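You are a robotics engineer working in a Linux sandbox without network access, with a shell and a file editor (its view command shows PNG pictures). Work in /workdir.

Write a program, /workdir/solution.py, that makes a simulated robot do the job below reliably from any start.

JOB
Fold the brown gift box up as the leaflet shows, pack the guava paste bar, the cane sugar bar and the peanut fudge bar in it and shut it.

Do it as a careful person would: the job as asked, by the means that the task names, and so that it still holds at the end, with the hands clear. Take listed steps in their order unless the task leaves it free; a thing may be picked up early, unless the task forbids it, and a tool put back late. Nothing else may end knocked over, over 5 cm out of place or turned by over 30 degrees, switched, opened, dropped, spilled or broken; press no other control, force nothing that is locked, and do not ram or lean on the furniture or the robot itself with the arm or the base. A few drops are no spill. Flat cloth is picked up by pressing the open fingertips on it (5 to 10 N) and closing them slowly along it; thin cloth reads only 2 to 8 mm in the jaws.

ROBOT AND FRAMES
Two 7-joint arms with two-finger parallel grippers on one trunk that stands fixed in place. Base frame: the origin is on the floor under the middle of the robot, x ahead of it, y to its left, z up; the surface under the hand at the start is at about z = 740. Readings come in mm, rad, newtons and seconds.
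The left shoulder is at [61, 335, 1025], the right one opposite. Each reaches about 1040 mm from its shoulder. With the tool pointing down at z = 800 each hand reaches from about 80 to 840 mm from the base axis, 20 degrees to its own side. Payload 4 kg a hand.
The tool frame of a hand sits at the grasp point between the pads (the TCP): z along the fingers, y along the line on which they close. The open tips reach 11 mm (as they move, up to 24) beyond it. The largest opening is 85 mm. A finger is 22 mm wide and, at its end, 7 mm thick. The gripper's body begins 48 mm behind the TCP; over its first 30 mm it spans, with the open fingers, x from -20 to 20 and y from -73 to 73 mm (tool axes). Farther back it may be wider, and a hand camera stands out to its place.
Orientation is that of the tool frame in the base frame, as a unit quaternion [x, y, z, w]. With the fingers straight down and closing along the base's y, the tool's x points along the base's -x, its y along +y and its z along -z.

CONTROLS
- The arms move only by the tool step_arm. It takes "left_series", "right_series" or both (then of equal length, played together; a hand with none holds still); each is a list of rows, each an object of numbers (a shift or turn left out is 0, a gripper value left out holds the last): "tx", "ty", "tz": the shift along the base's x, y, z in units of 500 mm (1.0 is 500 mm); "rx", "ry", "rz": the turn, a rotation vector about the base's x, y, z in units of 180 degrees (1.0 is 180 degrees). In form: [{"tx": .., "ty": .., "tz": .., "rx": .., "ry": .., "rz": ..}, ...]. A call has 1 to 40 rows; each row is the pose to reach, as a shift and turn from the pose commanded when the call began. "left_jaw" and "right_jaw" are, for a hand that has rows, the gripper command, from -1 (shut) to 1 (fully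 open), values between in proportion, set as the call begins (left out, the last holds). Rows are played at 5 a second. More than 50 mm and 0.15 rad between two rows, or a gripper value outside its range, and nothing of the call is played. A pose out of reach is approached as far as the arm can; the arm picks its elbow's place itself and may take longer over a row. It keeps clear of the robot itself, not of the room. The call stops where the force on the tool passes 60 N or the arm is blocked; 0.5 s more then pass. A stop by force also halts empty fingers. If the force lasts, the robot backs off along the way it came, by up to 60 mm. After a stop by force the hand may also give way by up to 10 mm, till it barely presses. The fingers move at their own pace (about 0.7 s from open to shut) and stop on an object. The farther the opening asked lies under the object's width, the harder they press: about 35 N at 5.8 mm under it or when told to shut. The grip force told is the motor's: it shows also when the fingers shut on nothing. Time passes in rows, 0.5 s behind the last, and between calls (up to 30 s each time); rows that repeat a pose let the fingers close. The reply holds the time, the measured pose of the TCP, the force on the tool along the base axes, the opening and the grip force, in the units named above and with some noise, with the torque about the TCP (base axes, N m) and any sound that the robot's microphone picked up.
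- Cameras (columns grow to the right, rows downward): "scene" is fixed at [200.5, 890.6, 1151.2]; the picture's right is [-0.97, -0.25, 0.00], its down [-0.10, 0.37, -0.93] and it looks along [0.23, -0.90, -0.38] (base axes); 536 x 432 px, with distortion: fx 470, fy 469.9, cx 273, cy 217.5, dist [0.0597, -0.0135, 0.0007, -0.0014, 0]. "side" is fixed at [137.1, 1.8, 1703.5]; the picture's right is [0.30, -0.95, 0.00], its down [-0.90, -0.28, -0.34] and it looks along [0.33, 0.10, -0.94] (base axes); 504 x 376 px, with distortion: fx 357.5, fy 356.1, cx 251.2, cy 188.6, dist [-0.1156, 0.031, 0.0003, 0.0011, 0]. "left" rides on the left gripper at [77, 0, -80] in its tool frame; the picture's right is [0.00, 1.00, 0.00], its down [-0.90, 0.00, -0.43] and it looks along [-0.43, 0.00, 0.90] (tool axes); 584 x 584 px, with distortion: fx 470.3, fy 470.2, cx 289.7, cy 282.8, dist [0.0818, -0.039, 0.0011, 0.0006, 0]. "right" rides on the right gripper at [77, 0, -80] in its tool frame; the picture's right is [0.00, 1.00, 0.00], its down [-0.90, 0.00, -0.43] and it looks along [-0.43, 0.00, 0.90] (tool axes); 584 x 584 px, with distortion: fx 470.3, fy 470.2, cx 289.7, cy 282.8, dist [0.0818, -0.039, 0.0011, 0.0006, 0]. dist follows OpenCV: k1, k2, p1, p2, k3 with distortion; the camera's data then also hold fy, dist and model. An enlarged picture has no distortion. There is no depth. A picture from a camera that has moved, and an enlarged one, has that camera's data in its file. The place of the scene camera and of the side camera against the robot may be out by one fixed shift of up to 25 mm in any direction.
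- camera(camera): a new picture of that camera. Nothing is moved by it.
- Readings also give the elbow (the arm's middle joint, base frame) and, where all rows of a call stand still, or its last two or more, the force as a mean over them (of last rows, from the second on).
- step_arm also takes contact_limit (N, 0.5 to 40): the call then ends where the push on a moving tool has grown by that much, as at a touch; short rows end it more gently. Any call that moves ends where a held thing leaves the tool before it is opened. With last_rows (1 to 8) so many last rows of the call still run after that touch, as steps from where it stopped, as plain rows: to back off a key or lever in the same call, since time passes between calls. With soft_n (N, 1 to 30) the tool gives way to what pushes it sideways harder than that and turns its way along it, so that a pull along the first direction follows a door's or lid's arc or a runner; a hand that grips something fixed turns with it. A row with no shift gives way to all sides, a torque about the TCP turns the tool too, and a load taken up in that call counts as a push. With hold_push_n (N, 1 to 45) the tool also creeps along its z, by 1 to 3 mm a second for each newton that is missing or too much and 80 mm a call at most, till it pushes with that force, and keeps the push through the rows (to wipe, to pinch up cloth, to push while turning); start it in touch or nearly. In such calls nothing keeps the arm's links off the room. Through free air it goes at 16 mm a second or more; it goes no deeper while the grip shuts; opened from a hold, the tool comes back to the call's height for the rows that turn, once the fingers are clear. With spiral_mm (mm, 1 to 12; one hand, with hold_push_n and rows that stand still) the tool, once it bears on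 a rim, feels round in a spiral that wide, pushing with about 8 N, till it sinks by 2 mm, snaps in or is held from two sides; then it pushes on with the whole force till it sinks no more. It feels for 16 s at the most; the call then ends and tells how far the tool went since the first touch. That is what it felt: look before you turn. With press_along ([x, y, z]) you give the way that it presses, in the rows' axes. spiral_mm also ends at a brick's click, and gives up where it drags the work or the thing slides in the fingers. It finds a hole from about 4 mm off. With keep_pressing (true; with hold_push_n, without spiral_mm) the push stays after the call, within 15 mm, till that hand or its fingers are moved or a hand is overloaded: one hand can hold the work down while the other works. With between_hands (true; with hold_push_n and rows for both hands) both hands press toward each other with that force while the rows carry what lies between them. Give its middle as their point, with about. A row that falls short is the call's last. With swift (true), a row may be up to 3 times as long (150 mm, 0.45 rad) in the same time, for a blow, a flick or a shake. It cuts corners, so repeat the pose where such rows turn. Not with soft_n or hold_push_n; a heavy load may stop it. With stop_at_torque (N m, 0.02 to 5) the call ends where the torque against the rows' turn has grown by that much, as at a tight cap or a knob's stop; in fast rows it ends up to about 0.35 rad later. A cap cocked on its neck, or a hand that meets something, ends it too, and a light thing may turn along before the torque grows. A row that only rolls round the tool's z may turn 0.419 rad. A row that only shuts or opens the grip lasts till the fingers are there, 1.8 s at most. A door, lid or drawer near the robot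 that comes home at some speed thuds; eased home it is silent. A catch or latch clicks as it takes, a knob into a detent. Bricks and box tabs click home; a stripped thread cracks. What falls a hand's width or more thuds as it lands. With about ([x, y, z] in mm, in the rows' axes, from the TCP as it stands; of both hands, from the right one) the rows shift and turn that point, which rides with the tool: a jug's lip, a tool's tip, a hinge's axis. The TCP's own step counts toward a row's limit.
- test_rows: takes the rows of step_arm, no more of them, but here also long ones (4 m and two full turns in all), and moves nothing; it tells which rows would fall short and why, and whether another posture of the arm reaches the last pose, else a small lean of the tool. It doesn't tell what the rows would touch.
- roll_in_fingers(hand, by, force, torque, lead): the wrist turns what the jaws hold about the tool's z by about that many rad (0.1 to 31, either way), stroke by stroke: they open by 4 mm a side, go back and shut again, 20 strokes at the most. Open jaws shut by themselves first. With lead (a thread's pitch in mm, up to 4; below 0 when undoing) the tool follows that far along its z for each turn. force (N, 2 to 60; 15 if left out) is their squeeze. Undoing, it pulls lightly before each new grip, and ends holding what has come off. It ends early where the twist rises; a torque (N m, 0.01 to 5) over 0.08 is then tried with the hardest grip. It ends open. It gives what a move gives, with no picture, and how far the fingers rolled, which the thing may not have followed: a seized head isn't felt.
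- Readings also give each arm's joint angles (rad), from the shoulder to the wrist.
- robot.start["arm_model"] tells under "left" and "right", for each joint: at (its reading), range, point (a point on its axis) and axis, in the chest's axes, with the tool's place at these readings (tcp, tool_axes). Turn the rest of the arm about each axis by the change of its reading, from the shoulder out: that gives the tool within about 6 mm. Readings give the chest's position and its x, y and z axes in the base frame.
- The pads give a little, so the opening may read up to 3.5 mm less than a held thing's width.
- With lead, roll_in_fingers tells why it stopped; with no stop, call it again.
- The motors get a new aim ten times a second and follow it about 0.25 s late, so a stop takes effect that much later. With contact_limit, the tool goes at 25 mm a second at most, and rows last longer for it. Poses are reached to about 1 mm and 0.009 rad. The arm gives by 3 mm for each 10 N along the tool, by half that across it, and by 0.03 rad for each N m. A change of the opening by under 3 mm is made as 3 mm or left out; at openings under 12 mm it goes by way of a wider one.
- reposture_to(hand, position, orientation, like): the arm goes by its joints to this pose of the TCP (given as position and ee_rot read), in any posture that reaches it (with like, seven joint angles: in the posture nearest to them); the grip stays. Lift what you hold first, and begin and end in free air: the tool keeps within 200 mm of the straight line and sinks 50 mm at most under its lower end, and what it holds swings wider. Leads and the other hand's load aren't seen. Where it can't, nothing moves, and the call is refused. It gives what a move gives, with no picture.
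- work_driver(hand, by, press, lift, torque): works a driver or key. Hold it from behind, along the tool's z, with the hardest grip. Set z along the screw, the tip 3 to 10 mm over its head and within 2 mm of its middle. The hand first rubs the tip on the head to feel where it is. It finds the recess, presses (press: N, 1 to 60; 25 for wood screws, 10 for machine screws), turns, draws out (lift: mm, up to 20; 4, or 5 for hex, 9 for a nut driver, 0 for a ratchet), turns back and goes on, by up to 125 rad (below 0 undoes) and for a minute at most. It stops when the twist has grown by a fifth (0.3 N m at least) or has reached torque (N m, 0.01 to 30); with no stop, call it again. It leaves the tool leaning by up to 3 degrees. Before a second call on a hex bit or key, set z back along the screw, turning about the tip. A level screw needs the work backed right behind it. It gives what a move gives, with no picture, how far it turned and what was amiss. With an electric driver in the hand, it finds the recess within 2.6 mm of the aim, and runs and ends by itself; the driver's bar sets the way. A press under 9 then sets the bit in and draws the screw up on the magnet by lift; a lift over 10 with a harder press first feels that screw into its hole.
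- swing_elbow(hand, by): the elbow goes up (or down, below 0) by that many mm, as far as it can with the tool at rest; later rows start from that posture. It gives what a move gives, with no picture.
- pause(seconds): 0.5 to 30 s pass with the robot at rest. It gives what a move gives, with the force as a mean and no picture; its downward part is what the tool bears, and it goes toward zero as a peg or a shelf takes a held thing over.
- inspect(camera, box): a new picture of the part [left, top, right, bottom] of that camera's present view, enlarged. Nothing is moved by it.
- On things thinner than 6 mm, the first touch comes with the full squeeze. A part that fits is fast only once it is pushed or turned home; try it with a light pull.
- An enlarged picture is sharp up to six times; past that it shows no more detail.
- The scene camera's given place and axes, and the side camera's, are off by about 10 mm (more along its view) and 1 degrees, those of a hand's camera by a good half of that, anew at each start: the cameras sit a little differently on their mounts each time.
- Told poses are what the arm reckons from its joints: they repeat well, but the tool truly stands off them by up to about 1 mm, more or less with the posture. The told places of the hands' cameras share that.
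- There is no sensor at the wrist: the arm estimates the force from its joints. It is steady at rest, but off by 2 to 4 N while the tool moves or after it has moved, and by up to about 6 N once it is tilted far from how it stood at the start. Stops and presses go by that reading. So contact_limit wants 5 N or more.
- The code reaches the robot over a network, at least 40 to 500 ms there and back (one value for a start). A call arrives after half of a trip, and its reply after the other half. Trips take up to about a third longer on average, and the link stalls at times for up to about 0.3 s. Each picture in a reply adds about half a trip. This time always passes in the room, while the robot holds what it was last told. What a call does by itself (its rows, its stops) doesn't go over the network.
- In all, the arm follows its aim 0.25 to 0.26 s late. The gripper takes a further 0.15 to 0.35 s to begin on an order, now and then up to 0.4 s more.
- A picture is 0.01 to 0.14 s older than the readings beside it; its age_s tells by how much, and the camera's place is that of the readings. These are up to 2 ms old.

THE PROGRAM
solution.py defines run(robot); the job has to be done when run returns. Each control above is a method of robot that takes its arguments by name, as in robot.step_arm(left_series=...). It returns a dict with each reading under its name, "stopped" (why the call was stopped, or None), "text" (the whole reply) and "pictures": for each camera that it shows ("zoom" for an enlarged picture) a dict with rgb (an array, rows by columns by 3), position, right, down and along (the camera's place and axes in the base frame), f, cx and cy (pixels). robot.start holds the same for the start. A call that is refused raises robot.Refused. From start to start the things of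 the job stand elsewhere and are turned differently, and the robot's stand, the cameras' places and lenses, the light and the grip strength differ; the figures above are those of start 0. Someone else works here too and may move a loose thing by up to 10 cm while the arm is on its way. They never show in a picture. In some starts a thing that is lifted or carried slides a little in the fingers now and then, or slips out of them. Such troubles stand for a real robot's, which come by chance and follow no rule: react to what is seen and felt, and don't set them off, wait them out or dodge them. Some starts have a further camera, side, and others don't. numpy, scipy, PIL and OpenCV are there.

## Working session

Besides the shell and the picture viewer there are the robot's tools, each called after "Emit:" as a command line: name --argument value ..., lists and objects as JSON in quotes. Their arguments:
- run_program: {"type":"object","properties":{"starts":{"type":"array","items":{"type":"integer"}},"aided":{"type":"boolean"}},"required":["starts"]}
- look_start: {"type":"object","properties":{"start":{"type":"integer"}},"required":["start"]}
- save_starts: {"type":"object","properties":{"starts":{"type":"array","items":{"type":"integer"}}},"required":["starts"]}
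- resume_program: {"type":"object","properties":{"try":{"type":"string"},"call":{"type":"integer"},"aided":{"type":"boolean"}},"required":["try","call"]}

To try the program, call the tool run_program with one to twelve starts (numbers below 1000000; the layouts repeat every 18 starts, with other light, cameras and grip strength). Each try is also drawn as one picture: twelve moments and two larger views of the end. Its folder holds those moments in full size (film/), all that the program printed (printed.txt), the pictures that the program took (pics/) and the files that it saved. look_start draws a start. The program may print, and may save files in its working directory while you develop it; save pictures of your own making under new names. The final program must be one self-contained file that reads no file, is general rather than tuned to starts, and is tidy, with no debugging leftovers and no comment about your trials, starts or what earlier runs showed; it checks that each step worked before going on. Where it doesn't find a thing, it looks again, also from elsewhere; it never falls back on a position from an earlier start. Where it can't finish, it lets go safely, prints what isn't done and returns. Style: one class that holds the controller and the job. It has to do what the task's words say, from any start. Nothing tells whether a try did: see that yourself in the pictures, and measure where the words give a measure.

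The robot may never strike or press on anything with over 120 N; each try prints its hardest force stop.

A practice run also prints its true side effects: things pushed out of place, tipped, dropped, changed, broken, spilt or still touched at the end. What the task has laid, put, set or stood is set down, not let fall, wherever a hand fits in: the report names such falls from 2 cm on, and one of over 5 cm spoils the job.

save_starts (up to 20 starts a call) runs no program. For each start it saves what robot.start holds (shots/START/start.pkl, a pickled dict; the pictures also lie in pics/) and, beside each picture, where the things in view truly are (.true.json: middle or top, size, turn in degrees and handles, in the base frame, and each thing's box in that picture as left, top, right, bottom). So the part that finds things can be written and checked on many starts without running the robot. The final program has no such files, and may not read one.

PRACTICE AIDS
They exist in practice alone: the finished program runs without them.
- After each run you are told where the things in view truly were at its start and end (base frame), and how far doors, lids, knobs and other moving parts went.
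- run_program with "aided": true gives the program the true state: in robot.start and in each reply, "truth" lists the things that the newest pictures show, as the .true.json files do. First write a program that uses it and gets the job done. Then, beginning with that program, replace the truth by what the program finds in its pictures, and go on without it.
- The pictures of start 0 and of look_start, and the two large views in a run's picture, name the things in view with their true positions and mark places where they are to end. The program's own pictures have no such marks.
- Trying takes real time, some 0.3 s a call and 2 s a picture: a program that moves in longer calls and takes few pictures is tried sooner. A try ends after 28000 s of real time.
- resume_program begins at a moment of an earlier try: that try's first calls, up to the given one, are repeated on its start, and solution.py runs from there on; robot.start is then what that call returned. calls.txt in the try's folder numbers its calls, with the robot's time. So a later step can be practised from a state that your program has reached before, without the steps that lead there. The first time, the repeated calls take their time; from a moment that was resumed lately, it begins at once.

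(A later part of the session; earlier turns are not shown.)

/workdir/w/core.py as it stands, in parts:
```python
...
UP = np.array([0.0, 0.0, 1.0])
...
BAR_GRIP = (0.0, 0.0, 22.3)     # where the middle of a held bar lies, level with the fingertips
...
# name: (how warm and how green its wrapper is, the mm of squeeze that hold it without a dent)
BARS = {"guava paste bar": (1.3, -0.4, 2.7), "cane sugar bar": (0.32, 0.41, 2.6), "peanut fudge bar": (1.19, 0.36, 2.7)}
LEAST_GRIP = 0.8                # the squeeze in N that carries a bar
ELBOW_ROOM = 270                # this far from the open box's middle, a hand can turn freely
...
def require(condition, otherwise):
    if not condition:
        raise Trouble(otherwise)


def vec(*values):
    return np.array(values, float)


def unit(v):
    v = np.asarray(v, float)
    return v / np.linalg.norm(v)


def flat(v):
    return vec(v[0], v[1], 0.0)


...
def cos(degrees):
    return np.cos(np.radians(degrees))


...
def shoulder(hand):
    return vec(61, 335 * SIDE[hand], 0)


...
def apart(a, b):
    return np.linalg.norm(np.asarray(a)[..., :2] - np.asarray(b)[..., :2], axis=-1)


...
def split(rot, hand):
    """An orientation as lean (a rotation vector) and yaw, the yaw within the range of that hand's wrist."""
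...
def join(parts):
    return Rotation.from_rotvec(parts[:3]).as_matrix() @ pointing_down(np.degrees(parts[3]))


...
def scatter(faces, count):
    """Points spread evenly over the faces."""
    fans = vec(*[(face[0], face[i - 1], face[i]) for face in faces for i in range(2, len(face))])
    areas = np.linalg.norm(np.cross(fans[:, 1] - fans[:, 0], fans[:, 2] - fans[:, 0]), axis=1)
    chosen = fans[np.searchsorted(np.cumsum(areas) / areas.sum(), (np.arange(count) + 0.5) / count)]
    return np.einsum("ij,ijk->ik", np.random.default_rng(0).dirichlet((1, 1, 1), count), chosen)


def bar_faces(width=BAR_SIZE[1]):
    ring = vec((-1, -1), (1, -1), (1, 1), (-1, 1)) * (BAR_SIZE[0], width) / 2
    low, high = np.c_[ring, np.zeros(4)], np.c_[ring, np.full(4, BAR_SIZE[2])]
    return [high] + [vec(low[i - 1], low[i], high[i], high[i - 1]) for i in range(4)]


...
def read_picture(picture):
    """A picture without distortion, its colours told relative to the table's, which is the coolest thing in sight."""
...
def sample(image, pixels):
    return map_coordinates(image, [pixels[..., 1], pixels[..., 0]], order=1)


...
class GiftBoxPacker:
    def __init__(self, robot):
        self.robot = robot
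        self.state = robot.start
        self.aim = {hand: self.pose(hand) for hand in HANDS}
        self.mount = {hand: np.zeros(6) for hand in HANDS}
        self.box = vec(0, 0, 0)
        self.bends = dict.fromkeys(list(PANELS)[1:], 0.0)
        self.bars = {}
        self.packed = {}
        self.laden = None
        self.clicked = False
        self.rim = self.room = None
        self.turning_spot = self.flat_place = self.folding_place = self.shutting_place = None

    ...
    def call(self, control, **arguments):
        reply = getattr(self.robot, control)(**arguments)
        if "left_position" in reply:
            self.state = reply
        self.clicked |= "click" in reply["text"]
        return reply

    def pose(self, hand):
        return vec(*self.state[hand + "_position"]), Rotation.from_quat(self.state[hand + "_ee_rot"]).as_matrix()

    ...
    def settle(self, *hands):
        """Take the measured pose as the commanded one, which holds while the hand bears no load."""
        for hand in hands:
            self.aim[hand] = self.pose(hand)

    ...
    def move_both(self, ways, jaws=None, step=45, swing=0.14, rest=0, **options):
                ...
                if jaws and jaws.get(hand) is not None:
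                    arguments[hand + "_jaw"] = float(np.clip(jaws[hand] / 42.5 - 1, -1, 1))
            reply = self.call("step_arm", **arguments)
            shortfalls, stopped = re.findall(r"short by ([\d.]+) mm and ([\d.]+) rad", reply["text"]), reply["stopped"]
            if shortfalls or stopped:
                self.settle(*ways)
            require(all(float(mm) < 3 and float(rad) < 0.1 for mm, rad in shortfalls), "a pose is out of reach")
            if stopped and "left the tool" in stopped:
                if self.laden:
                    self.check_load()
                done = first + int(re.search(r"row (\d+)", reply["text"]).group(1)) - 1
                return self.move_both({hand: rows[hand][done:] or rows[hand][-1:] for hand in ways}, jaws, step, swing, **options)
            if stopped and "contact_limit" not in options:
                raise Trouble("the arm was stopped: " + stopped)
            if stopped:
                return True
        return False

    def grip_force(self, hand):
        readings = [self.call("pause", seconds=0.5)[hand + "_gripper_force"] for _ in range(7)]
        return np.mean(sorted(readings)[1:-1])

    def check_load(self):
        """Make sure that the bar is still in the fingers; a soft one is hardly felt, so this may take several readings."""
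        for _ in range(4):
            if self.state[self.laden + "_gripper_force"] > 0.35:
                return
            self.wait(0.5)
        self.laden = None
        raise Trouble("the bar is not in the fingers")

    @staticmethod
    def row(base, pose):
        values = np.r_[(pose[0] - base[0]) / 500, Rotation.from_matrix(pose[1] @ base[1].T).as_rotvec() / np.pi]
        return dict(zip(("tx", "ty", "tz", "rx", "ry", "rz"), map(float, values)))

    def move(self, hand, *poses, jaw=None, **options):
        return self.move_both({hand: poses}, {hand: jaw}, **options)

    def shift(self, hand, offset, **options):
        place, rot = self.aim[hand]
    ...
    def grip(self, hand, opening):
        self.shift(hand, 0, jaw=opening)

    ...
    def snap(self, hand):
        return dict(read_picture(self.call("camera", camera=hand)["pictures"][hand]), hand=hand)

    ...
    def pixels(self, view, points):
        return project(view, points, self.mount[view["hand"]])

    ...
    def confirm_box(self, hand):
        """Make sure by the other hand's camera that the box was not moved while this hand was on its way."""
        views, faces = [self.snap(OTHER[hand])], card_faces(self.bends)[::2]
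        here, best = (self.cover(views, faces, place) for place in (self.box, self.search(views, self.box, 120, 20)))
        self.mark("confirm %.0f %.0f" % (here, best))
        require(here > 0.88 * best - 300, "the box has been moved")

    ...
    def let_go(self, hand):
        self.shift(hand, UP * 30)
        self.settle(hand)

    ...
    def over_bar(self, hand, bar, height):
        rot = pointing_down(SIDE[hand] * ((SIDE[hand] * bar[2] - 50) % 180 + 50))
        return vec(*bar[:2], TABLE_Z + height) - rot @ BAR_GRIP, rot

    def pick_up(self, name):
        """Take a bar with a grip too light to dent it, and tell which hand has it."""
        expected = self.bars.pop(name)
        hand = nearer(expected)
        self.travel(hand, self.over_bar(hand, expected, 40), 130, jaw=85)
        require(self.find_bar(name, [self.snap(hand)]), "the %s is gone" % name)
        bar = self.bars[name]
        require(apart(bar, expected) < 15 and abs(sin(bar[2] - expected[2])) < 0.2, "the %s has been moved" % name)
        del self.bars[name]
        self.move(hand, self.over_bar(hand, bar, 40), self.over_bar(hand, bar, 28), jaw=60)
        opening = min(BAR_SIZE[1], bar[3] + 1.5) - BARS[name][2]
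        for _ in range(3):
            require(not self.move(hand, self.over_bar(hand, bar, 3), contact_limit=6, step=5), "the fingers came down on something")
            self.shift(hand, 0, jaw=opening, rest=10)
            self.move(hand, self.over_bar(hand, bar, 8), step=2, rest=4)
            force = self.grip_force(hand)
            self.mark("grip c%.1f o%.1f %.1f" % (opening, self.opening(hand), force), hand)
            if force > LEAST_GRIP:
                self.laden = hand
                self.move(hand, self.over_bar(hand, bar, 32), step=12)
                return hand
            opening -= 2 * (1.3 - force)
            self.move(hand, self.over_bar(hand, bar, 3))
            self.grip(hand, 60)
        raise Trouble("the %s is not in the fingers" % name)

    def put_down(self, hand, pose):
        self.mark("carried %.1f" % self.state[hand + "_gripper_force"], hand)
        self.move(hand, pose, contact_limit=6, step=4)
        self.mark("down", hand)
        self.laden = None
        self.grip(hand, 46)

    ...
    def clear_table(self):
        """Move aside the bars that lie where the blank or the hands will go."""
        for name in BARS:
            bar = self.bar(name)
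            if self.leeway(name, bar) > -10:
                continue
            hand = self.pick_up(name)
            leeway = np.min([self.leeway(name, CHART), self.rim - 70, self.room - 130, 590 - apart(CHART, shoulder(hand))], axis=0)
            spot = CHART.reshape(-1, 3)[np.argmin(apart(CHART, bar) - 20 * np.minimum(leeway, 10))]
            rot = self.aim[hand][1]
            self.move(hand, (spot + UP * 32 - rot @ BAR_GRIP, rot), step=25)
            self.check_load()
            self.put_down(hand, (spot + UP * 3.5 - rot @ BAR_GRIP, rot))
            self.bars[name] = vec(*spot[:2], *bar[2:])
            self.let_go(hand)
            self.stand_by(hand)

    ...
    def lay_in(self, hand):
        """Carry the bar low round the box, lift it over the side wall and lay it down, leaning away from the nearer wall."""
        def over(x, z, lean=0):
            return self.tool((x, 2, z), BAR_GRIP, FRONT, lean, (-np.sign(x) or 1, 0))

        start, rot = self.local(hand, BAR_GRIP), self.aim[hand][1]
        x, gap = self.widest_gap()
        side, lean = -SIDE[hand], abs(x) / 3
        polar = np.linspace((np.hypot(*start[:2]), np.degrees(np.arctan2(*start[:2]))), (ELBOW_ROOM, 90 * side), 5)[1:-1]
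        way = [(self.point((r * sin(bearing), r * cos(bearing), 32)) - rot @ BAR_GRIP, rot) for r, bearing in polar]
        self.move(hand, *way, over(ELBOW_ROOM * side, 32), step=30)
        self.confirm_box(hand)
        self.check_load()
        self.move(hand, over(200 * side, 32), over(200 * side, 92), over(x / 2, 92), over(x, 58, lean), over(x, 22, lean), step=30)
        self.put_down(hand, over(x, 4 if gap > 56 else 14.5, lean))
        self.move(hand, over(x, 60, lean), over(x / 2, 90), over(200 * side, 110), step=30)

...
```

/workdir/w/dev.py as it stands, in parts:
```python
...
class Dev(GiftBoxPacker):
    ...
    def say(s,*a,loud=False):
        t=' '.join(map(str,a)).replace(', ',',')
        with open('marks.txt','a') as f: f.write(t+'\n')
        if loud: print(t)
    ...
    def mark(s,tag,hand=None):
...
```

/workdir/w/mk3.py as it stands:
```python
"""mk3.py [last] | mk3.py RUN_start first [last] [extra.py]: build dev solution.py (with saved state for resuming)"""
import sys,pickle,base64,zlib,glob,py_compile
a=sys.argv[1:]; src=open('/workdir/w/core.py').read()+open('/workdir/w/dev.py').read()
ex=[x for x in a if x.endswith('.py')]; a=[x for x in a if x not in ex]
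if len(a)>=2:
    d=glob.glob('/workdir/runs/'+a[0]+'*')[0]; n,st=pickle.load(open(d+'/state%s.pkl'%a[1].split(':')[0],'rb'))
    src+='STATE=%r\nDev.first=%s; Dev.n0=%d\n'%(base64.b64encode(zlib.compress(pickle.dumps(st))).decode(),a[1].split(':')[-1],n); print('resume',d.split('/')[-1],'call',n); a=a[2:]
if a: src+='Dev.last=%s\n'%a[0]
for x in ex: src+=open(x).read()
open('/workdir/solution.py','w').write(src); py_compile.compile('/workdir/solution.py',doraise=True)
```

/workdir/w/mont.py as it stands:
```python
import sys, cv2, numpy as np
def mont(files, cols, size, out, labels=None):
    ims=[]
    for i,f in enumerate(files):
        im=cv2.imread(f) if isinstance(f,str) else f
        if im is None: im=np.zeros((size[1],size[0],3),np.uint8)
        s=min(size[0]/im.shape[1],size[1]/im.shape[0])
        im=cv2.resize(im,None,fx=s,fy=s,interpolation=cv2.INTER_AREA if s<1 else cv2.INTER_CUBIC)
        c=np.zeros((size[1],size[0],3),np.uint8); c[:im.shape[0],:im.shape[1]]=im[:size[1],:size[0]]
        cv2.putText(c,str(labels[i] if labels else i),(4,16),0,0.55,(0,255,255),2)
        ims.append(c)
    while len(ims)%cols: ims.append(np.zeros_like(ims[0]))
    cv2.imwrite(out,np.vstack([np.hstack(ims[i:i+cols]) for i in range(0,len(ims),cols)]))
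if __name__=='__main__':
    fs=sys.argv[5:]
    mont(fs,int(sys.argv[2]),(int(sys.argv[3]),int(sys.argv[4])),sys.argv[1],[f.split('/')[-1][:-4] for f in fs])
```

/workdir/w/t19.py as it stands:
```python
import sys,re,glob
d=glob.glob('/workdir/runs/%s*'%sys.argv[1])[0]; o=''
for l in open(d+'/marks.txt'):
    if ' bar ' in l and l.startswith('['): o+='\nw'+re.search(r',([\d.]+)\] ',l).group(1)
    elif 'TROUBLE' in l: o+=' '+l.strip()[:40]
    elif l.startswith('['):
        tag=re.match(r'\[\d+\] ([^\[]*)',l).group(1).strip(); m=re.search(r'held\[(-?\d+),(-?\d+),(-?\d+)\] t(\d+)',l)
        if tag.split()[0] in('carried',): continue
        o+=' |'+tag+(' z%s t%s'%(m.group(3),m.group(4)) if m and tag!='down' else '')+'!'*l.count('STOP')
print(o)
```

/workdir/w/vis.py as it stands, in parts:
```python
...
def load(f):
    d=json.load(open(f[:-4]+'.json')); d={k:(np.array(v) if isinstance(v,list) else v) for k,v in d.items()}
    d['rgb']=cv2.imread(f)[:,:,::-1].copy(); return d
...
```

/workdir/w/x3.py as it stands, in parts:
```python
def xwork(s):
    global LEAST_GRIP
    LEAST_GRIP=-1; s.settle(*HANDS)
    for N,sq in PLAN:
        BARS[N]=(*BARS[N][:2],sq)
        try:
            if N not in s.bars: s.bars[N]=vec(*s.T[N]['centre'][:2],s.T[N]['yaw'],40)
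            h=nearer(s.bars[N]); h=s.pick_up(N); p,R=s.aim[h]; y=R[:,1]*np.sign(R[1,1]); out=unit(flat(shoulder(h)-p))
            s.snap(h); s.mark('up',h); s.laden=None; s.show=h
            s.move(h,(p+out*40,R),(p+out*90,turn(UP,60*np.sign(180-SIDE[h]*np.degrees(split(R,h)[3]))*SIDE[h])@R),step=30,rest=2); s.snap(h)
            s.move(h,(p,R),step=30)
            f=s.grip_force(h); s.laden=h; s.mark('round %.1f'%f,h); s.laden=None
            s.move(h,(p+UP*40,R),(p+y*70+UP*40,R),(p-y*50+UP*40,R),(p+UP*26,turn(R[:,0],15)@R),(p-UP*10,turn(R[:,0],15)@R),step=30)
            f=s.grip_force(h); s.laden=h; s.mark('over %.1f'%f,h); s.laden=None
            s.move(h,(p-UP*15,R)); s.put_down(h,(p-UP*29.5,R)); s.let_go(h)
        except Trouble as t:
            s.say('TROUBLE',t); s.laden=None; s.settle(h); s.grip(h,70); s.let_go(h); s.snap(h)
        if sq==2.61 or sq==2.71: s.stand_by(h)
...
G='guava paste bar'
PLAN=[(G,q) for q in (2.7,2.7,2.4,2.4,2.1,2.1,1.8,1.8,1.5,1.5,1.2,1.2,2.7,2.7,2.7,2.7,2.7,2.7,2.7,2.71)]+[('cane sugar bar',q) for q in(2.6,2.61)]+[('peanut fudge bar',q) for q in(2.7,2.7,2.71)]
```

Emit:
resume_program --try "059_start941" --call 415 --aided true

```text
start 941: the program ran to its end; ended at 1460 s after 290 calls; force stops 0; side effects: sweets guava on the floor; sweets guava was dropped, not set down; guava paste bar was let fall 73 cm into its place; picture: runs/065_start941/film.png
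truly, at the start (base frame, mm): brown gift box middle [488.0, 0.0, 741.0], turned -43.0 degrees; guava paste bar middle [419.0, 267.0, 748.0], turned 111.0 degrees; brown gift box inside top [491.0, 3.0, 742.0], turned -43.0 degrees; cane sugar bar middle [542.0, 323.0, 748.0], turned 22.0 degrees; peanut fudge bar middle [517.0, -332.0, 748.0], turned -168.0 degrees; brown gift box left lid wing middle [531.0, 201.0, 741.0], turned to 0.0 degrees (shut 90.0, open 0.0); brown gift box left back ear middle [465.0, 141.0, 741.0], turned to 0.0 degrees (shut 90.0, open 0.0); brown gift box lid middle [608.0, 127.0, 741.0], turned to -0.0 degrees (shut 90.0, open 0.0); brown gift box back wall middle [548.0, 64.0, 741.0], turned to -0.0 degrees (shut 90.0, open 0.0); brown gift box left outer wall middle [398.0, 85.0, 741.0], turned to -0.0 degrees (shut 90.0, open 0.0); brown gift box left wall top middle [373.0, 108.0, 741.0], turned to 0.0 degrees (shut 90.0, open 0.0); brown gift box tuck flap middle [665.0, 188.0, 741.0], turned to -0.0 degrees (shut 90.0, open 0.0); brown gift box left inner wall middle [349.0, 131.0, 741.0], turned to 0.0 degrees (shut 90.0, open 0.0); brown gift box front wall middle [428.0, -64.0, 741.0], turned to 0.0 degrees (shut 90.0, open 0.0); brown gift box right front ear middle [511.0, -140.0, 741.0], turned to -0.0 degrees (shut 90.0, open 0.0); brown gift box right outer wall middle [577.0, -84.0, 741.0], turned to -0.0 degrees (shut 90.0, open 0.0)
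truly, at the end (base frame, mm): 
truly, parts that move: brown gift box left lid wing turns from 90 (shut) to 0 (open) degrees: 0 at the start, -0.4 to 0.1 on the way, -0.4 at the end; brown gift box left back ear turns from 90 (shut) to 0 (open) degrees: 0 at the start, -20.5 to 153.2 on the way, 89.5 at the end; brown gift box lid turns from 90 (shut) to 0 (open) degrees: -0 at the start, -0 to 3.6 on the way, -0 at the end; brown gift box back wall turns from 90 (shut) to 0 (open) degrees: -0 at the start, -0 to 149.2 on the way, 89.3 at the end; brown gift box left outer wall turns from 90 (shut) to 0 (open) degrees: -0 at the start, -0 to 90.4 on the way, 89.6 at the end; brown gift box left wall top turns from 90 (shut) to 0 (open) degrees: 0 at the start, 0 to 103.6 on the way, 89.3 at the end; brown gift box tuck flap turns from 90 (shut) to 0 (open) degrees: -0 at the start, -27.9 to 83.8 on the way, -2.5 at the end; brown gift box left inner wall turns from 90 (shut) to 0 (open) degrees: 0 at the start, 0 to 103 on the way, 90 at the end
row 1: the arm would meet the robot's body; short by 13.0 mm and 0.0 rad)"] [[-1.529,1.007,-2.407,2.525,0.597,1.499,-1.173],[-0.209,0.178,0.038,1.614,-0.005,1.351,-1.326]]
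REACH 476 ['left hand out of reach,approached as far as the arm can: row 1 (row 1: joint 4 at its end (1 is at the shoulder); short by 15.0 mm and 0.0 rad)'] [[-1.482,1.037,-2.449,2.524,0.579,1.539,-1.241],[-0.209,0.178,0.038,1.613,-0.005,1.351,-1.326]]
REACH 480 ["left hand out of reach,approached as far as the arm can: row 1 (row 1: the arm would meet the robot's body; short by 12.0 mm and 0.0 rad)"] [[-1.426,1.065,-2.471,2.529,0.572,1.569,-1.309],[-0.209,0.178,0.038,1.613,-0.005,1.351,-1.326]]
REACH 484 ['left hand out of reach,approached as far as the arm can: row 1 (row 1: joint 4 at its end (1 is at the shoulder); short by 13.0 mm and 0.0 rad)'] [[-1.401,1.079,-2.487,2.527,0.564,1.59,-1.344],[-0.209,0.178,0.038,1.613,-0.005,1.351,-1.326]]
REACH 488 ['left hand out of reach,approached as far as the arm can: row 1 (row 1: joint 4 at its end (1 is at the shoulder); short by 14.0 mm and 0.0 rad)'] [[-1.405,1.077,-2.489,2.527,0.562,1.588,-1.342],[-0.209,0.178,0.038,1.613,-0.005,1.351,-1.326]]
REACH 492 ["left hand out of reach,approached as far as the arm can: row 1 (row 1: the arm would meet the robot's body; short by 12.0 mm and 0.0 rad)"] [[-1.405,1.077,-2.489,2.529,0.562,1.588,-1.344],[-0.209,0.178,0.038,1.613,-0.005,1.351,-1.326]]
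REACH 496 ['left hand out of reach,approached as far as the arm can: row 1 (row 1: joint 4 at its end (1 is at the shoulder); short by 13.0 mm and 0.0 rad)'] [[-1.405,1.075,-2.487,2.527,0.564,1.587,-1.342],[-0.209,0.178,0.038,1.613,-0.005,1.351,-1.326]]
REACH 500 ["left hand out of reach,approached as far as the arm can: row 1 (row 1: the arm would meet the robot's body; short by 13.0 mm and 0.0 rad)"] [[-1.438,1.061,-2.475,2.529,0.569,1.567,-1.304],[-0.209,0.178,0.038,1.613,-0.005,1.351,-1.326]]
REACH 504 ['left hand out of reach,approached as far as the arm can: row 1 (row 1: joint 4 at its end (1 is at the shoulder); short by 13.0 mm and 0.0 rad)'] [[-1.415,1.072,-2.482,2.527,0.567,1.581,-1.328],[-0.209,0.178,0.038,1.613,-0.005,1.351,-1.326]]
REACH 508 ["left hand out of reach,approached as far as the arm can: row 1 (row 1: the arm would meet the robot's body; short by 12.0 mm and 0.0 rad)"] [[-1.428,1.066,-2.478,2.531,0.567,1.571,-1.316],[-0.209,0.178,0.038,1.613,-0.005,1.351,-1.326]]
[515] bar cane sugar bar [600.2,345.7,22.7,39.5] 0.87  heard: thud
```

```bash
cd /workdir && python3 w/t19.py 065
```

```text
w39.2 |grip c37.3 o37.7 0.9 |up z17 t0 TROUBLE a pose is out of reach TROUBLE a pose is out of reach TROUBLE a pose is out of reach TROUBLE a pose is out of reach TROUBLE a pose is out of reach TROUBLE a pose is out of reach TROUBLE a pose is out of reach TROUBLE a pose is out of reach TROUBLE a pose is out of reach TROUBLE a pose is out of reach TROUBLE a pose is out of reach TROUBLE a pose is out of reach TROUBLE a pose is out of reach TROUBLE a pose is out of reach TROUBLE a pose is out of reach TROUBLE a pose is out of reach TROUBLE a pose is out of reach TROUBLE a pose is out of reach TROUBLE a pose is out of reach TROUBLE a pose is out of reach
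w39.5 |grip c37.4 o40.0 17.7 |up |round 17.7 |over 17.8 |down
w39.5 |grip c37.4 o40.0 17.6 |up |round 17.7 |over 17.6 |down
w39.2 |grip c37.3 o38.9 3.4 |up |round 3.3 |over 3.3 |down
w39.1 |grip c37.3 o38.9 3.2 |up |round 3.0 |over 3.3 |down
w39.2 |grip c37.3 o38.9 3.3 |up |round 3.2 |over 3.0 |down
```

```bash
cd /workdir && python3 - <<'EOF'
import pickle,numpy as np
n,st=pickle.load(open('runs/059_start941/state11.pkl','rb')); print(n,{k:v.round().tolist() for k,v in st['bars'].items()},st['box'].round(),st['flat_place'])
EOF
grep -n "guava" runs/059_start941/marks.txt | head; grep -c . runs/065_start941/marks.txt; head -8 runs/065_start941/marks.txt | cut -c1-220
```

```text
415 {'guava paste bar': [350.0, 415.0, 111.0, 39.0], 'cane sugar bar': [600.0, 345.0, 22.0, 39.0], 'peanut fudge bar': [585.0, -365.0, 12.0, 39.0]} [431.   1. -90.] [ 478.   60. -180.]
3:[37] bar guava paste bar [419.5,268.2,111.3,38.3] 0.88 
10:[39] bar guava paste bar [371.3,301.0,111.0,38.8] 0.80 
16:[56] bar guava paste bar [371.3,300.9,111.0,39.4] 0.86 
146:== 11 pack guava paste bar call 415 t1088
147:[417] bar guava paste bar [350.3,415.2,111.2,39.3] 0.85 
84
[417] bar guava paste bar [349.5,416.9,111.2,39.2] 0.83 bw=89 fw=90 lbe=90 lfe=90 liw=90 low=90 lwt=89 riw=91 row=90 rwt=88 tuck=-2
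     err -0.5 +0.9 +0.2
[428] grip c37.3 o37.7 0.9 [-427,-84,6] f[0,-2,2] o38 box+0-0+0/-0 
[430] up [-426,-84,31] f[-1,-1,1] o38 box+0-0+0/-0 held[1,0,17] t0 
REACH 431 ['left hand out of reach,approached as far as the arm can: row 10 (row 10: joint 4 at its end (1 is at the shoulder); short by 8.0 mm and 0.14 rad)'] [[-1.171,1.065,-1.499,2.531,1.312,1.119,-0.998],[-0.209,0.17
TROUBLE a pose is out of reach
REACH 436 ['left hand out of reach,approached as far as the arm can: row 2 (row 2: joint 4 at its end (1 is at the shoulder); short by 30.0 mm and 0.07 rad)'] [[-1.445,0.862,-1.857,2.531,0.922,1.147,-0.869],[-0.209,0.178
TROUBLE a pose is out of reach
```

```bash
cd /workdir && python3 - <<'EOF'
p='/workdir/w/x3.py'; s=open(p).read()
s=s.replace("out=unit(flat(shoulder(h)-p))","out=-unit(flat(shoulder(h)-p))")
s=s.replace("s.say('TROUBLE',t); s.laden=None; s.settle(h); s.grip(h,70); s.let_go(h); s.snap(h)","s.say('TROUBLE',t); return")
s=s.replace("+[('cane sugar bar',q) for q in(2.6,2.61)]+[('peanut fudge bar',q) for q in(2.7,2.7,2.71)]","")
open(p,'w').write(s)
EOF
cat w/x3.py; python3 w/mk3.py 059_start941 11 w/x3.py
```

```text
def xwork(s):
    global LEAST_GRIP
    LEAST_GRIP=-1; s.settle(*HANDS)
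    for N,sq in PLAN:
        BARS[N]=(*BARS[N][:2],sq)
        try:
            if N not in s.bars: s.bars[N]=vec(*s.T[N]['centre'][:2],s.T[N]['yaw'],40)
            h=nearer(s.bars[N]); h=s.pick_up(N); p,R=s.aim[h]; y=R[:,1]*np.sign(R[1,1]); out=-unit(flat(shoulder(h)-p))
            s.snap(h); s.mark('up',h); s.laden=None; s.show=h
            s.move(h,(p+out*40,R),(p+out*90,turn(UP,60*np.sign(180-SIDE[h]*np.degrees(split(R,h)[3]))*SIDE[h])@R),step=30,rest=2); s.snap(h)
            s.move(h,(p,R),step=30)
            f=s.grip_force(h); s.laden=h; s.mark('round %.1f'%f,h); s.laden=None
            s.move(h,(p+UP*40,R),(p+y*70+UP*40,R),(p-y*50+UP*40,R),(p+UP*26,turn(R[:,0],15)@R),(p-UP*10,turn(R[:,0],15)@R),step=30)
            f=s.grip_force(h); s.laden=h; s.mark('over %.1f'%f,h); s.laden=None
            s.move(h,(p-UP*15,R)); s.put_down(h,(p-UP*29.5,R)); s.let_go(h)
        except Trouble as t:
            s.say('TROUBLE',t); return
        if sq==2.61 or sq==2.71: s.stand_by(h)
Dev.work=xwork; Dev.report=lambda s:None
G='guava paste bar'
PLAN=[(G,q) for q in (2.7,2.7,2.4,2.4,2.1,2.1,1.8,1.8,1.5,1.5,1.2,1.2,2.7,2.7,2.7,2.7,2.7,2.7,2.7,2.71)]
resume 059_start941 call 415
```

Emit:
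resume_program --try "059_start941" --call 415 --aided true

```text
start 941: the program ran to its end; ended at 1325 s after 180 calls; force stops 0; side effects: sweets guava is still touched; picture: runs/066_start941/film.png
truly, at the start (base frame, mm): brown gift box middle [488.0, 0.0, 741.0], turned -43.0 degrees; guava paste bar middle [419.0, 267.0, 748.0], turned 111.0 degrees; brown gift box inside top [491.0, 3.0, 742.0], turned -43.0 degrees; cane sugar bar middle [542.0, 323.0, 748.0], turned 22.0 degrees; peanut fudge bar middle [517.0, -332.0, 748.0], turned -168.0 degrees; brown gift box left lid wing middle [531.0, 201.0, 741.0], turned to 0.0 degrees (shut 90.0, open 0.0); brown gift box left back ear middle [465.0, 141.0, 741.0], turned to 0.0 degrees (shut 90.0, open 0.0); brown gift box lid middle [608.0, 127.0, 741.0], turned to -0.0 degrees (shut 90.0, open 0.0); brown gift box back wall middle [548.0, 64.0, 741.0], turned to -0.0 degrees (shut 90.0, open 0.0); brown gift box left outer wall middle [398.0, 85.0, 741.0], turned to -0.0 degrees (shut 90.0, open 0.0); brown gift box left wall top middle [373.0, 108.0, 741.0], turned to 0.0 degrees (shut 90.0, open 0.0); brown gift box tuck flap middle [665.0, 188.0, 741.0], turned to -0.0 degrees (shut 90.0, open 0.0); brown gift box left inner wall middle [349.0, 131.0, 741.0], turned to 0.0 degrees (shut 90.0, open 0.0); brown gift box front wall middle [428.0, -64.0, 741.0], turned to 0.0 degrees (shut 90.0, open 0.0); brown gift box right front ear middle [511.0, -140.0, 741.0], turned to -0.0 degrees (shut 90.0, open 0.0); brown gift box right outer wall middle [577.0, -84.0, 741.0], turned to -0.0 degrees (shut 90.0, open 0.0)
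truly, at the end (base frame, mm): brown gift box middle [431.0, 1.0, 741.0], turned -90.0 degrees; guava paste bar middle [355.0, 419.0, 774.0], turned 112.0 degrees; brown gift box inside top [435.0, 1.0, 742.0], turned -90.0 degrees; cane sugar bar middle [599.0, 344.0, 748.0], turned 23.0 degrees; peanut fudge bar middle [583.0, -365.0, 748.0], turned -168.0 degrees; brown gift box left front ear middle [399.0, 89.0, 771.0], turned to 89.5 degrees (shut 90.0, open 0.0); brown gift box left outer wall middle [431.0, 92.0, 773.0], turned to 89.6 degrees (shut 90.0, open 0.0); brown gift box left wall top middle [431.0, 89.0, 805.0], turned to 89.3 degrees (shut 90.0, open 0.0); brown gift box left inner wall middle [431.0, 86.0, 774.0], turned to 90.0 degrees (shut 90.0, open 0.0); brown gift box left lid wing middle [488.0, 107.0, 861.0], turned to -0.4 degrees (shut 90.0, open 0.0); brown gift box left back ear middle [462.0, 89.0, 772.0], turned to 89.5 degrees (shut 90.0, open 0.0); brown gift box right lid wing middle [489.0, -106.0, 861.0], turned to -0.1 degrees (shut 90.0, open 0.0); brown gift box right wall top middle [431.0, -88.0, 805.0], turned to 88.3 degrees (shut 90.0, open 0.0); brown gift box front wall middle [375.0, 0.0, 773.0], turned to 90.0 degrees (shut 90.0, open 0.0); brown gift box right outer wall middle [431.0, -90.0, 773.0], turned to 89.6 degrees (shut 90.0, open 0.0); brown gift box back wall middle [487.0, 1.0, 773.0], turned to 89.3 degrees (shut 90.0, open 0.0)
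truly, parts that move: brown gift box left lid wing turns from 90 (shut) to 0 (open) degrees: 0 at the start, -0.4 to 0.1 on the way, -0.4 at the end; brown gift box left back ear turns from 90 (shut) to 0 (open) degrees: 0 at the start, -20.5 to 153.2 on the way, 89.5 at the end; brown gift box lid turns from 90 (shut) to 0 (open) degrees: -0 at the start, -0 to 3.6 on the way, -0 at the end; brown gift box back wall turns from 90 (shut) to 0 (open) degrees: -0 at the start, -0 to 149.2 on the way, 89.3 at the end; brown gift box left outer wall turns from 90 (shut) to 0 (open) degrees: -0 at the start, -0 to 90.4 on the way, 89.6 at the end; brown gift box left wall top turns from 90 (shut) to 0 (open) degrees: 0 at the start, 0 to 103.6 on the way, 89.3 at the end; brown gift box tuck flap turns from 90 (shut) to 0 (open) degrees: -0 at the start, -27.9 to 83.8 on the way, -2.5 at the end; brown gift box left inner wall turns from 90 (shut) to 0 (open) degrees: 0 at the start, 0 to 103 on the way, 90 at the end
REACH 595 ['left hand out of reach,approached as far as the arm can: row 13 (row 13: joint 4 at its end (1 is at the shoulder); short by 10.0 mm and 0.0 rad)'] [[-1.114,1.141,-1.499,2.525,1.63,1.241,-0.262],[-0.209,0.178,0.038,1.614,-0.007,1.351,-1.326]]
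```

```bash
cd /workdir && python3 w/t19.py 066
```

```text
w39.2 |grip c37.3 o37.7 0.9 |up z17 t0 |round 0.7 z17 t0 |over 0.9 z17 t15 |down
w39.3 |grip c37.3 o37.7 0.8! |up z16 t1 |round 0.8 z16 t0 |over 0.8 z16 t15 |down
w39.3 |grip c37.6 o37.7 0.9 |up z18 t0 |round 0.7 z17 t0 |over 0.8 z17 t15 |down
w39.3 |grip c37.6 o37.7 0.7 |up z16 t0 |round 0.8 z16 t0 |over 0.7 z16 t15 |down
w39.2 |grip c37.9 o38.0 0.8! |up z16 t0 |round 0.7 z19 t1 TROUBLE a pose is out of reach
```

```bash
cd /workdir
cat w/off.py; cat > w/t20.py <<'EOF'
from off import *; import core
def pattern(v,key):
    p=v[key][270:570,215:365]
    q=cv2.GaussianBlur(p,(0,0),3)-cv2.GaussianBlur(p,(0,0),12); return q.ravel()/np.linalg.norm(q)
tiles=[]
for d in sorted(sum([glob.glob('/workdir/runs/'+a+'*') for a in sys.argv[1:]],[])):
    log=[json.loads(l) for l in open(d+'/log.jsonl')]; cams=[e['n'] for e in log if e['name']=='camera']
    fs=[f for f in sorted(glob.glob(d+'/pics/*.png')) if not f.split('/')[-1].startswith('000')]; F=dict(zip(cams,fs)); last=None; out=[]; st={}
    for i,e in enumerate(log):
        if e['name']!='camera': st=e['r']; 
        h=e['k'].get('camera')
        if not h or h+'_opening' not in st: continue
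        o=st[h+'_opening']; z=st[h+'_position'][2]-762
        if o>45: 
            if z<60: last=None
            continue
        if not(30<o and z<60): continue
        v=read_picture(load(F[e['n']])); R=Rotation.from_quat(st[h+'_ee_rot']).as_matrix()
        T=[t for t in e['r'].get('truth') or [] if 'bar' in t['name']]; t=min(T,key=lambda t:apart(t['centre'],st[h+'_position']),default=None)
        pos=R.T@(vec(*t['centre'])-st[h+'_position']) if t else np.zeros(3)
        cur=([pattern(v,k) for k in('green','warm')],pos,t and t['tilt'])
        if last: out.append('%s %.2f/%.2f dz%.0f t%s'%(t and t['name'][:2],*[a@b for a,b in zip(cur[0],last[0])],pos[2]-last[1][2],cur[2]))
        last=last or cur; tiles.append(cv2.resize(cv2.imread(F[e['n']]),(146,146)))
    print(d[-12:],' | '.join(out))
tiles=(tiles+[tiles[0]*0]*40)[:40]; cv2.imwrite('/tmp/m.png',np.vstack([np.hstack(tiles[i:i+10]) for i in range(0,40,10)]))
EOF
cd w && python3 t20.py 059 065 066 055
```

```text
import sys,glob,json,pickle,time; sys.path.insert(0,'/workdir/w')
from core import *
from vis import load
from mont import mont
def truth(i):
    T={}
    for f in glob.glob(f'/workdir/shots/{i%18}/pics/*.true.json')+glob.glob(f'/workdir/shots/{900+i%18}/pics/*.true.json'):
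        for t in json.load(open(f))['things']: T[t['name']]=t
    return T
def views(d):
    out=[]
    for f in sorted(glob.glob(d+'/pics/*.png')):
        h=f[:-4].split('_')[-1]
        if h in HANDS: p=load(f); out.append(dict(read_picture(p),hand=h,rgb=p['rgb'],file=f))
    return out
class Off(GiftBoxPacker):
    def __init__(s):
        s.mount={h:np.zeros(6) for h in HANDS}; s.box=vec(0,0,0); s.bends=dict.fromkeys(list(PANELS)[1:],0.0); s.bars={}
    def mark(s,t,h=None): s.last=t
    def overlay(s,v,faces=None,place=None,key=None):
        im=cv2.undistort(v['rgb'][:,:,::-1].copy(),v['lens'],vec(*load(v['file'])['dist'])) if key is None else cv2.cvtColor(((v[key]+1)*110).astype(np.uint8),cv2.COLOR_GRAY2BGR)
        for f in (faces or card_faces(s.bends)[1::2]): cv2.polylines(im,[np.round(s.pixels(v,placed(f,s.box if place is None else place))*16).astype(np.int32)],True,(0,0,255),1,cv2.LINE_AA,4)
        return im
055_start927 gu 1.00/1.00 dz-0 t0 | ca 0.93/-0.01 dz1 t0 | pe 1.00/1.00 dz1 t0
055_start930 ca 1.00/1.00 dz0 t0 | ca 1.00/0.98 dz-1 t0 | pe 1.00/1.00 dz1 t0
055_start934 gu 1.00/1.00 dz1 t0 | gu 0.99/0.99 dz1 t0 | gu 0.82/0.80 dz-1 t0 | ca 0.99/0.89 dz-0 t0 | pe 1.00/1.00 dz-0 t0
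055_start936 ca 1.00/0.99 dz-1 t0 | pe 0.99/0.90 dz-0 t0
055_start938 ca 1.00/0.95 dz-1 t0 | pe 1.00/1.00 dz1 t0
055_start941 gu 1.00/1.00 dz1 t1 | gu 0.91/0.87 dz1 t2 | gu 0.91/0.89 dz-0 t0 | ca 1.00/0.98 dz-0 t0 | pe 0.99/0.98 dz1 t0
055_start943 gu 0.99/0.98 dz1 t2 | ca 0.98/-0.63 dz-0 t0 | pe 0.99/0.99 dz0 t0 | pe 1.00/1.00 dz0 t0
059_start936 pe 0.99/0.91 dz-1 t0 | gu 0.36/0.26 dz5 t13 | gu -0.00/0.01 dz26 t0 | gu -0.01/0.01 dz26 t0 | gu 0.80/0.73 dz1 t4 | gu 0.76/0.68 dz1 t4
059_start941 gu 0.94/0.92 dz-0 t2 | gu 0.95/0.94 dz-1 t0 | ca 1.00/0.98 dz-1 t0 | pe 0.98/0.98 dz0 t0 | gu 0.72/0.64 dz0 t4 | ca 0.96/0.84 dz0 t0 | pe 0.93/0.87 dz-0 t0
065_start941 None 0.99/0.94 dz0 tNone | None 0.99/0.92 dz0 tNone | None 0.98/0.95 dz0 tNone | None 0.98/0.95 dz0 tNone | None 0.98/0.96 dz0 tNone
066_start941 gu 0.99/0.98 dz-0 t0 | gu 0.99/0.99 dz0 t0 | gu 0.99/0.98 dz0 t0 | gu 0.99/0.99 dz0 t0 | gu 0.99/0.98 dz1 t0
```

View /tmp/m.png

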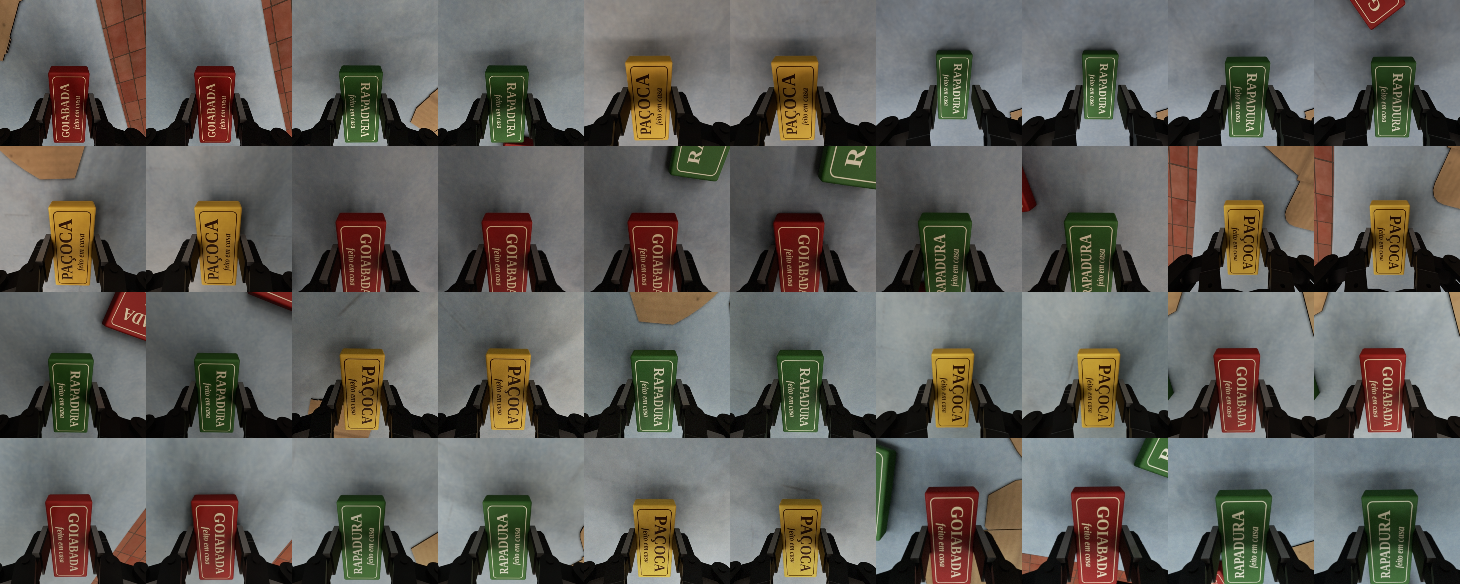

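```bash
cd /workdir && python3 - <<'EOF'
p='/workdir/w/core.py'; s=open(p).read()
def rep(a,b):
    global s
    assert s.count(a)==1,(s.count(a),a); s=s.replace(a,b)
rep('(1.3, -0.4, 2.7), "cane','(1.3, -0.4, 2.6), "cane')
rep('LEAST_GRIP = 0.8                # the','LEAST_GRIP = 0.75               # the')
rep('''                if self.laden:
                    self.check_load()
''','')
a=s.index('    def grip_force(self, hand):'); b=s.index('    @staticmethod\n    def row')
s=s[:a]+s[b:]
rep('''    def pick_up(self, name):''','''    def grip_force(self, hand):
        readings = [self.call("pause", seconds=0.5)[hand + "_gripper_force"] for _ in range(8)]
        return np.mean(sorted(readings)[1:-1])

    def bar_print(self, hand):
        """The print on the held bar as that hand's camera sees it, as a vector of length 1."""
        view, (place, rot) = self.snap(hand), self.pose(hand)
        detail = cv2.GaussianBlur(view["green"], (0, 0), 3) - cv2.GaussianBlur(view["green"], (0, 0), 12)
        spots = BAR_GRIP + scatter(bar_faces()[:1], 2000) * (0.8, 0.8, -0.8)
        return unit(sample(detail, self.pixels(view, place + spots @ rot.T)))

    def check_load(self, hand):
        """Make sure that the bar lies in the fingers as it did when it was lifted."""
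        likeness = self.bar_print(hand) @ self.lifted_print
        self.mark("load %.2f" % likeness, hand)
        if likeness < 0.6 and self.grip_force(hand) < 0.35:
            self.laden = None
        require(likeness >= 0.6, "the bar has slipped")

    def pick_up(self, name):''')
rep('''                self.laden = hand
                self.move(hand, self.over_bar(hand, bar, 32), step=12)
''','''                self.laden, self.lifted_print = hand, self.bar_print(hand)
                self.move(hand, self.over_bar(hand, bar, 30), step=8)
''')
rep("opening -= 2 * (1.3 - force)","opening -= 2 * (1.25 - force)")
rep("        self.laden = None\n        self.clicked = False","        self.laden = self.lifted_print = None\n        self.clicked = False")
rep('''            self.move(hand, (spot + UP * 32 - rot @ BAR_GRIP, rot), step=25)
            self.check_load()
            self.put_down(hand, (spot + UP * 3.5 - rot @ BAR_GRIP, rot))''','''            self.move(hand, (spot + UP * 30 - rot @ BAR_GRIP, rot), step=20)
            self.check_load(hand)
            self.put_down(hand, (spot + UP * 2.5 - rot @ BAR_GRIP, rot))''')
rep("r * cos(bearing), 32))","r * cos(bearing), 30))")
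rep('''over(ELBOW_ROOM * side, 32), step=30)
        self.confirm_box(hand)
        self.check_load()
        self.move(hand, over(200 * side, 32), over(200 * side, 92), over(x / 2, 92), over(x, 58, lean), over(x, 22, lean), step=30)
''','''over(ELBOW_ROOM * side, 30), over(200 * side, 30), step=20, swing=0.11)
        self.confirm_box(hand)
        self.check_load(hand)
        self.move(hand, over(200 * side, 90), over(x / 2, 90), over(x, 56, lean), over(x, 46, lean), step=16)
''')
open(p,'w').write(s)
EOF
grep -n "def lay_in" -A 22 w/core.py
```

```text
1001:    def lay_in(self, hand):
1002-        """Carry the bar low round the box, lift it over the side wall and lay it down, leaning away from the nearer wall."""
1003-        def over(x, z, lean=0):
1004-            return self.tool((x, 2, z), BAR_GRIP, FRONT, lean, (-np.sign(x) or 1, 0))
1005-
1006-        start, rot = self.local(hand, BAR_GRIP), self.aim[hand][1]
1007-        x, gap = self.widest_gap()
1008-        side, lean = -SIDE[hand], abs(x) / 3
1009-        polar = np.linspace((np.hypot(*start[:2]), np.degrees(np.arctan2(*start[:2]))), (ELBOW_ROOM, 90 * side), 5)[1:-1]
1010-        way = [(self.point((r * sin(bearing), r * cos(bearing), 30)) - rot @ BAR_GRIP, rot) for r, bearing in polar]
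1011-        self.move(hand, *way, over(ELBOW_ROOM * side, 30), over(200 * side, 30), step=20, swing=0.11)
1012-        self.confirm_box(hand)
1013-        self.check_load(hand)
1014-        self.move(hand, over(200 * side, 90), over(x / 2, 90), over(x, 56, lean), over(x, 46, lean), step=16)
1015-        self.put_down(hand, over(x, 4 if gap > 56 else 14.5, lean))
1016-        self.move(hand, over(x, 60, lean), over(x / 2, 90), over(200 * side, 110), step=30)
1017-
1018-    def pack(self, name):
1019-        if name not in self.bars:
1020-            self.look_in()
1021-            if name in self.packed:
1022-                return
1023-        bar, stand = self.bar(name), self.folding_place.copy()
```

```bash
cd /workdir && python3 - <<'EOF'
p='/workdir/w/core.py'; s=open(p).read()
def rep(a,b):
    global s
    assert s.count(a)==1,(s.count(a),a); s=s.replace(a,b)
rep("over(ELBOW_ROOM * side, 30), over(200 * side, 30), step=20, swing=0.11)","over(ELBOW_ROOM * side, 30), step=20, swing=0.11)")
rep("self.move(hand, over(200 * side, 90), over(x / 2, 90), over(x, 56, lean)","self.move(hand, over(200 * side, 30), over(200 * side, 90), over(x / 2, 90), over(x, 56, lean)")
open(p,'w').write(s)
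EOF
python3 w/mk3.py 059_start936 11
```

```text
resume 059_start936 call 387
```

Emit:
resume_program --try "059_start936" --call 387 --aided true

```text
start 936: the program ran to its end; ended at 2170 s after 415 calls; force stops 0; side effects: none; picture: runs/067_start936/film.png
truly, at the start (base frame, mm): brown gift box middle [356.0, 31.0, 741.0], turned -54.0 degrees; guava paste bar middle [346.0, 398.0, 748.0], turned -49.0 degrees; brown gift box inside top [359.0, 33.0, 742.0], turned -54.0 degrees; cane sugar bar middle [454.0, 420.0, 748.0], turned 59.0 degrees; peanut fudge bar middle [509.0, -203.0, 748.0], turned 141.0 degrees; brown gift box right wall top middle [448.0, -97.0, 741.0], turned to 0.0 degrees (shut 90.0, open 0.0); brown gift box right outer wall middle [428.0, -69.0, 741.0], turned to -0.0 degrees (shut 90.0, open 0.0); brown gift box right inner wall middle [467.0, -125.0, 741.0], turned to 0.0 degrees (shut 90.0, open 0.0); brown gift box right back ear middle [492.0, -11.0, 741.0], turned to 0.0 degrees (shut 90.0, open 0.0); brown gift box left lid wing middle [437.0, 220.0, 741.0], turned to 0.0 degrees (shut 90.0, open 0.0); brown gift box right front ear middle [352.0, -112.0, 741.0], turned to -0.0 degrees (shut 90.0, open 0.0); brown gift box tuck flap middle [567.0, 181.0, 741.0], turned to -0.0 degrees (shut 90.0, open 0.0); brown gift box back wall middle [428.0, 82.0, 741.0], turned to -0.0 degrees (shut 90.0, open 0.0); brown gift box right lid wing middle [561.0, 46.0, 741.0], turned to 0.0 degrees (shut 90.0, open 0.0); brown gift box front wall middle [285.0, -20.0, 741.0], turned to 0.0 degrees (shut 90.0, open 0.0); brown gift box lid middle [498.0, 132.0, 741.0], turned to -0.0 degrees (shut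 90.0, open 0.0)
truly, at the end (base frame, mm): brown gift box middle [431.0, -149.0, 741.0], turned 1.0 degrees; guava paste bar middle [483.0, -145.0, 750.0], turned -90.0 degrees; brown gift box inside top [431.0, -145.0, 742.0], turned 1.0 degrees; cane sugar bar middle [382.0, -144.0, 750.0], turned 91.0 degrees; peanut fudge bar middle [433.0, -146.0, 750.0], turned 90.0 degrees; brown gift box front wall middle [432.0, -206.0, 773.0], turned to 89.4 degrees (shut 90.0, open 0.0); brown gift box tuck flap middle [432.0, -204.0, 772.0], turned to 88.4 degrees (shut 90.0, open 0.0); brown gift box lid middle [431.0, -149.0, 803.0], turned to 91.2 degrees (shut 90.0, open 0.0); brown gift box left wall top middle [343.0, -150.0, 805.0], turned to 88.5 degrees (shut 90.0, open 0.0); brown gift box right wall top middle [520.0, -148.0, 805.0], turned to 88.5 degrees (shut 90.0, open 0.0); brown gift box left front ear middle [343.0, -182.0, 772.0], turned to 89.8 degrees (shut 90.0, open 0.0); brown gift box right front ear middle [520.0, -180.0, 772.0], turned to 89.5 degrees (shut 90.0, open 0.0); brown gift box left lid wing middle [351.0, -150.0, 779.0], turned to 96.1 degrees (shut 90.0, open 0.0); brown gift box right lid wing middle [511.0, -148.0, 779.0], turned to 96.0 degrees (shut 90.0, open 0.0); brown gift box left inner wall middle [346.0, -150.0, 774.0], turned to 90.8 degrees (shut 90.0, open 0.0); brown gift box left outer wall middle [340.0, -150.0, 773.0], turned to 89.6 degrees (shut 90.0, open 0.0)
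truly, parts that move: brown gift box right wall top turns from 90 (shut) to 0 (open) degrees: 0 at the start, -0.3 to 102.6 on the way, 88.5 at the end; brown gift box right outer wall turns from 90 (shut) to 0 (open) degrees: -0 at the start, -0 to 90.4 on the way, 89.6 at the end; brown gift box right inner wall turns from 90 (shut) to 0 (open) degrees: 0 at the start, 0 to 104.5 on the way, 90.9 at the end; brown gift box right back ear turns from 90 (shut) to 0 (open) degrees: 0 at the start, -17.5 to 152.6 on the way, 89.5 at the end; brown gift box left lid wing turns from 90 (shut) to 0 (open) degrees: 0 at the start, 0 to 161.4 on the way, 96.1 at the end; brown gift box right front ear turns from 90 (shut) to 0 (open) degrees: -0 at the start, -12.2 to 155 on the way, 89.5 at the end; brown gift box tuck flap turns from 90 (shut) to 0 (open) degrees: -0 at the start, -27.5 to 114 on the way, 88.4 at the end; brown gift box back wall turns from 90 (shut) to 0 (open) degrees: -0 at the start, -0 to 148.1 on the way, 91 at the end
Trouble: the cane sugar bar has been moved
step 12 call 428
Trouble: the bar has slipped
step 12 call 471
Trouble: the bar has slipped
step 12 call 548
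The box is folded, packed and shut.
END bw=91 fw=89 lbe=90 lfe=90 liw=91 low=90 lwt=88 lw=96 lid=91 rbe=90 rfe=90 riw=91 row=90 rwt=88 rw=96 tuck=88 guav[50,5,10] cane[-51,7,10] pean[0,4,10]
```

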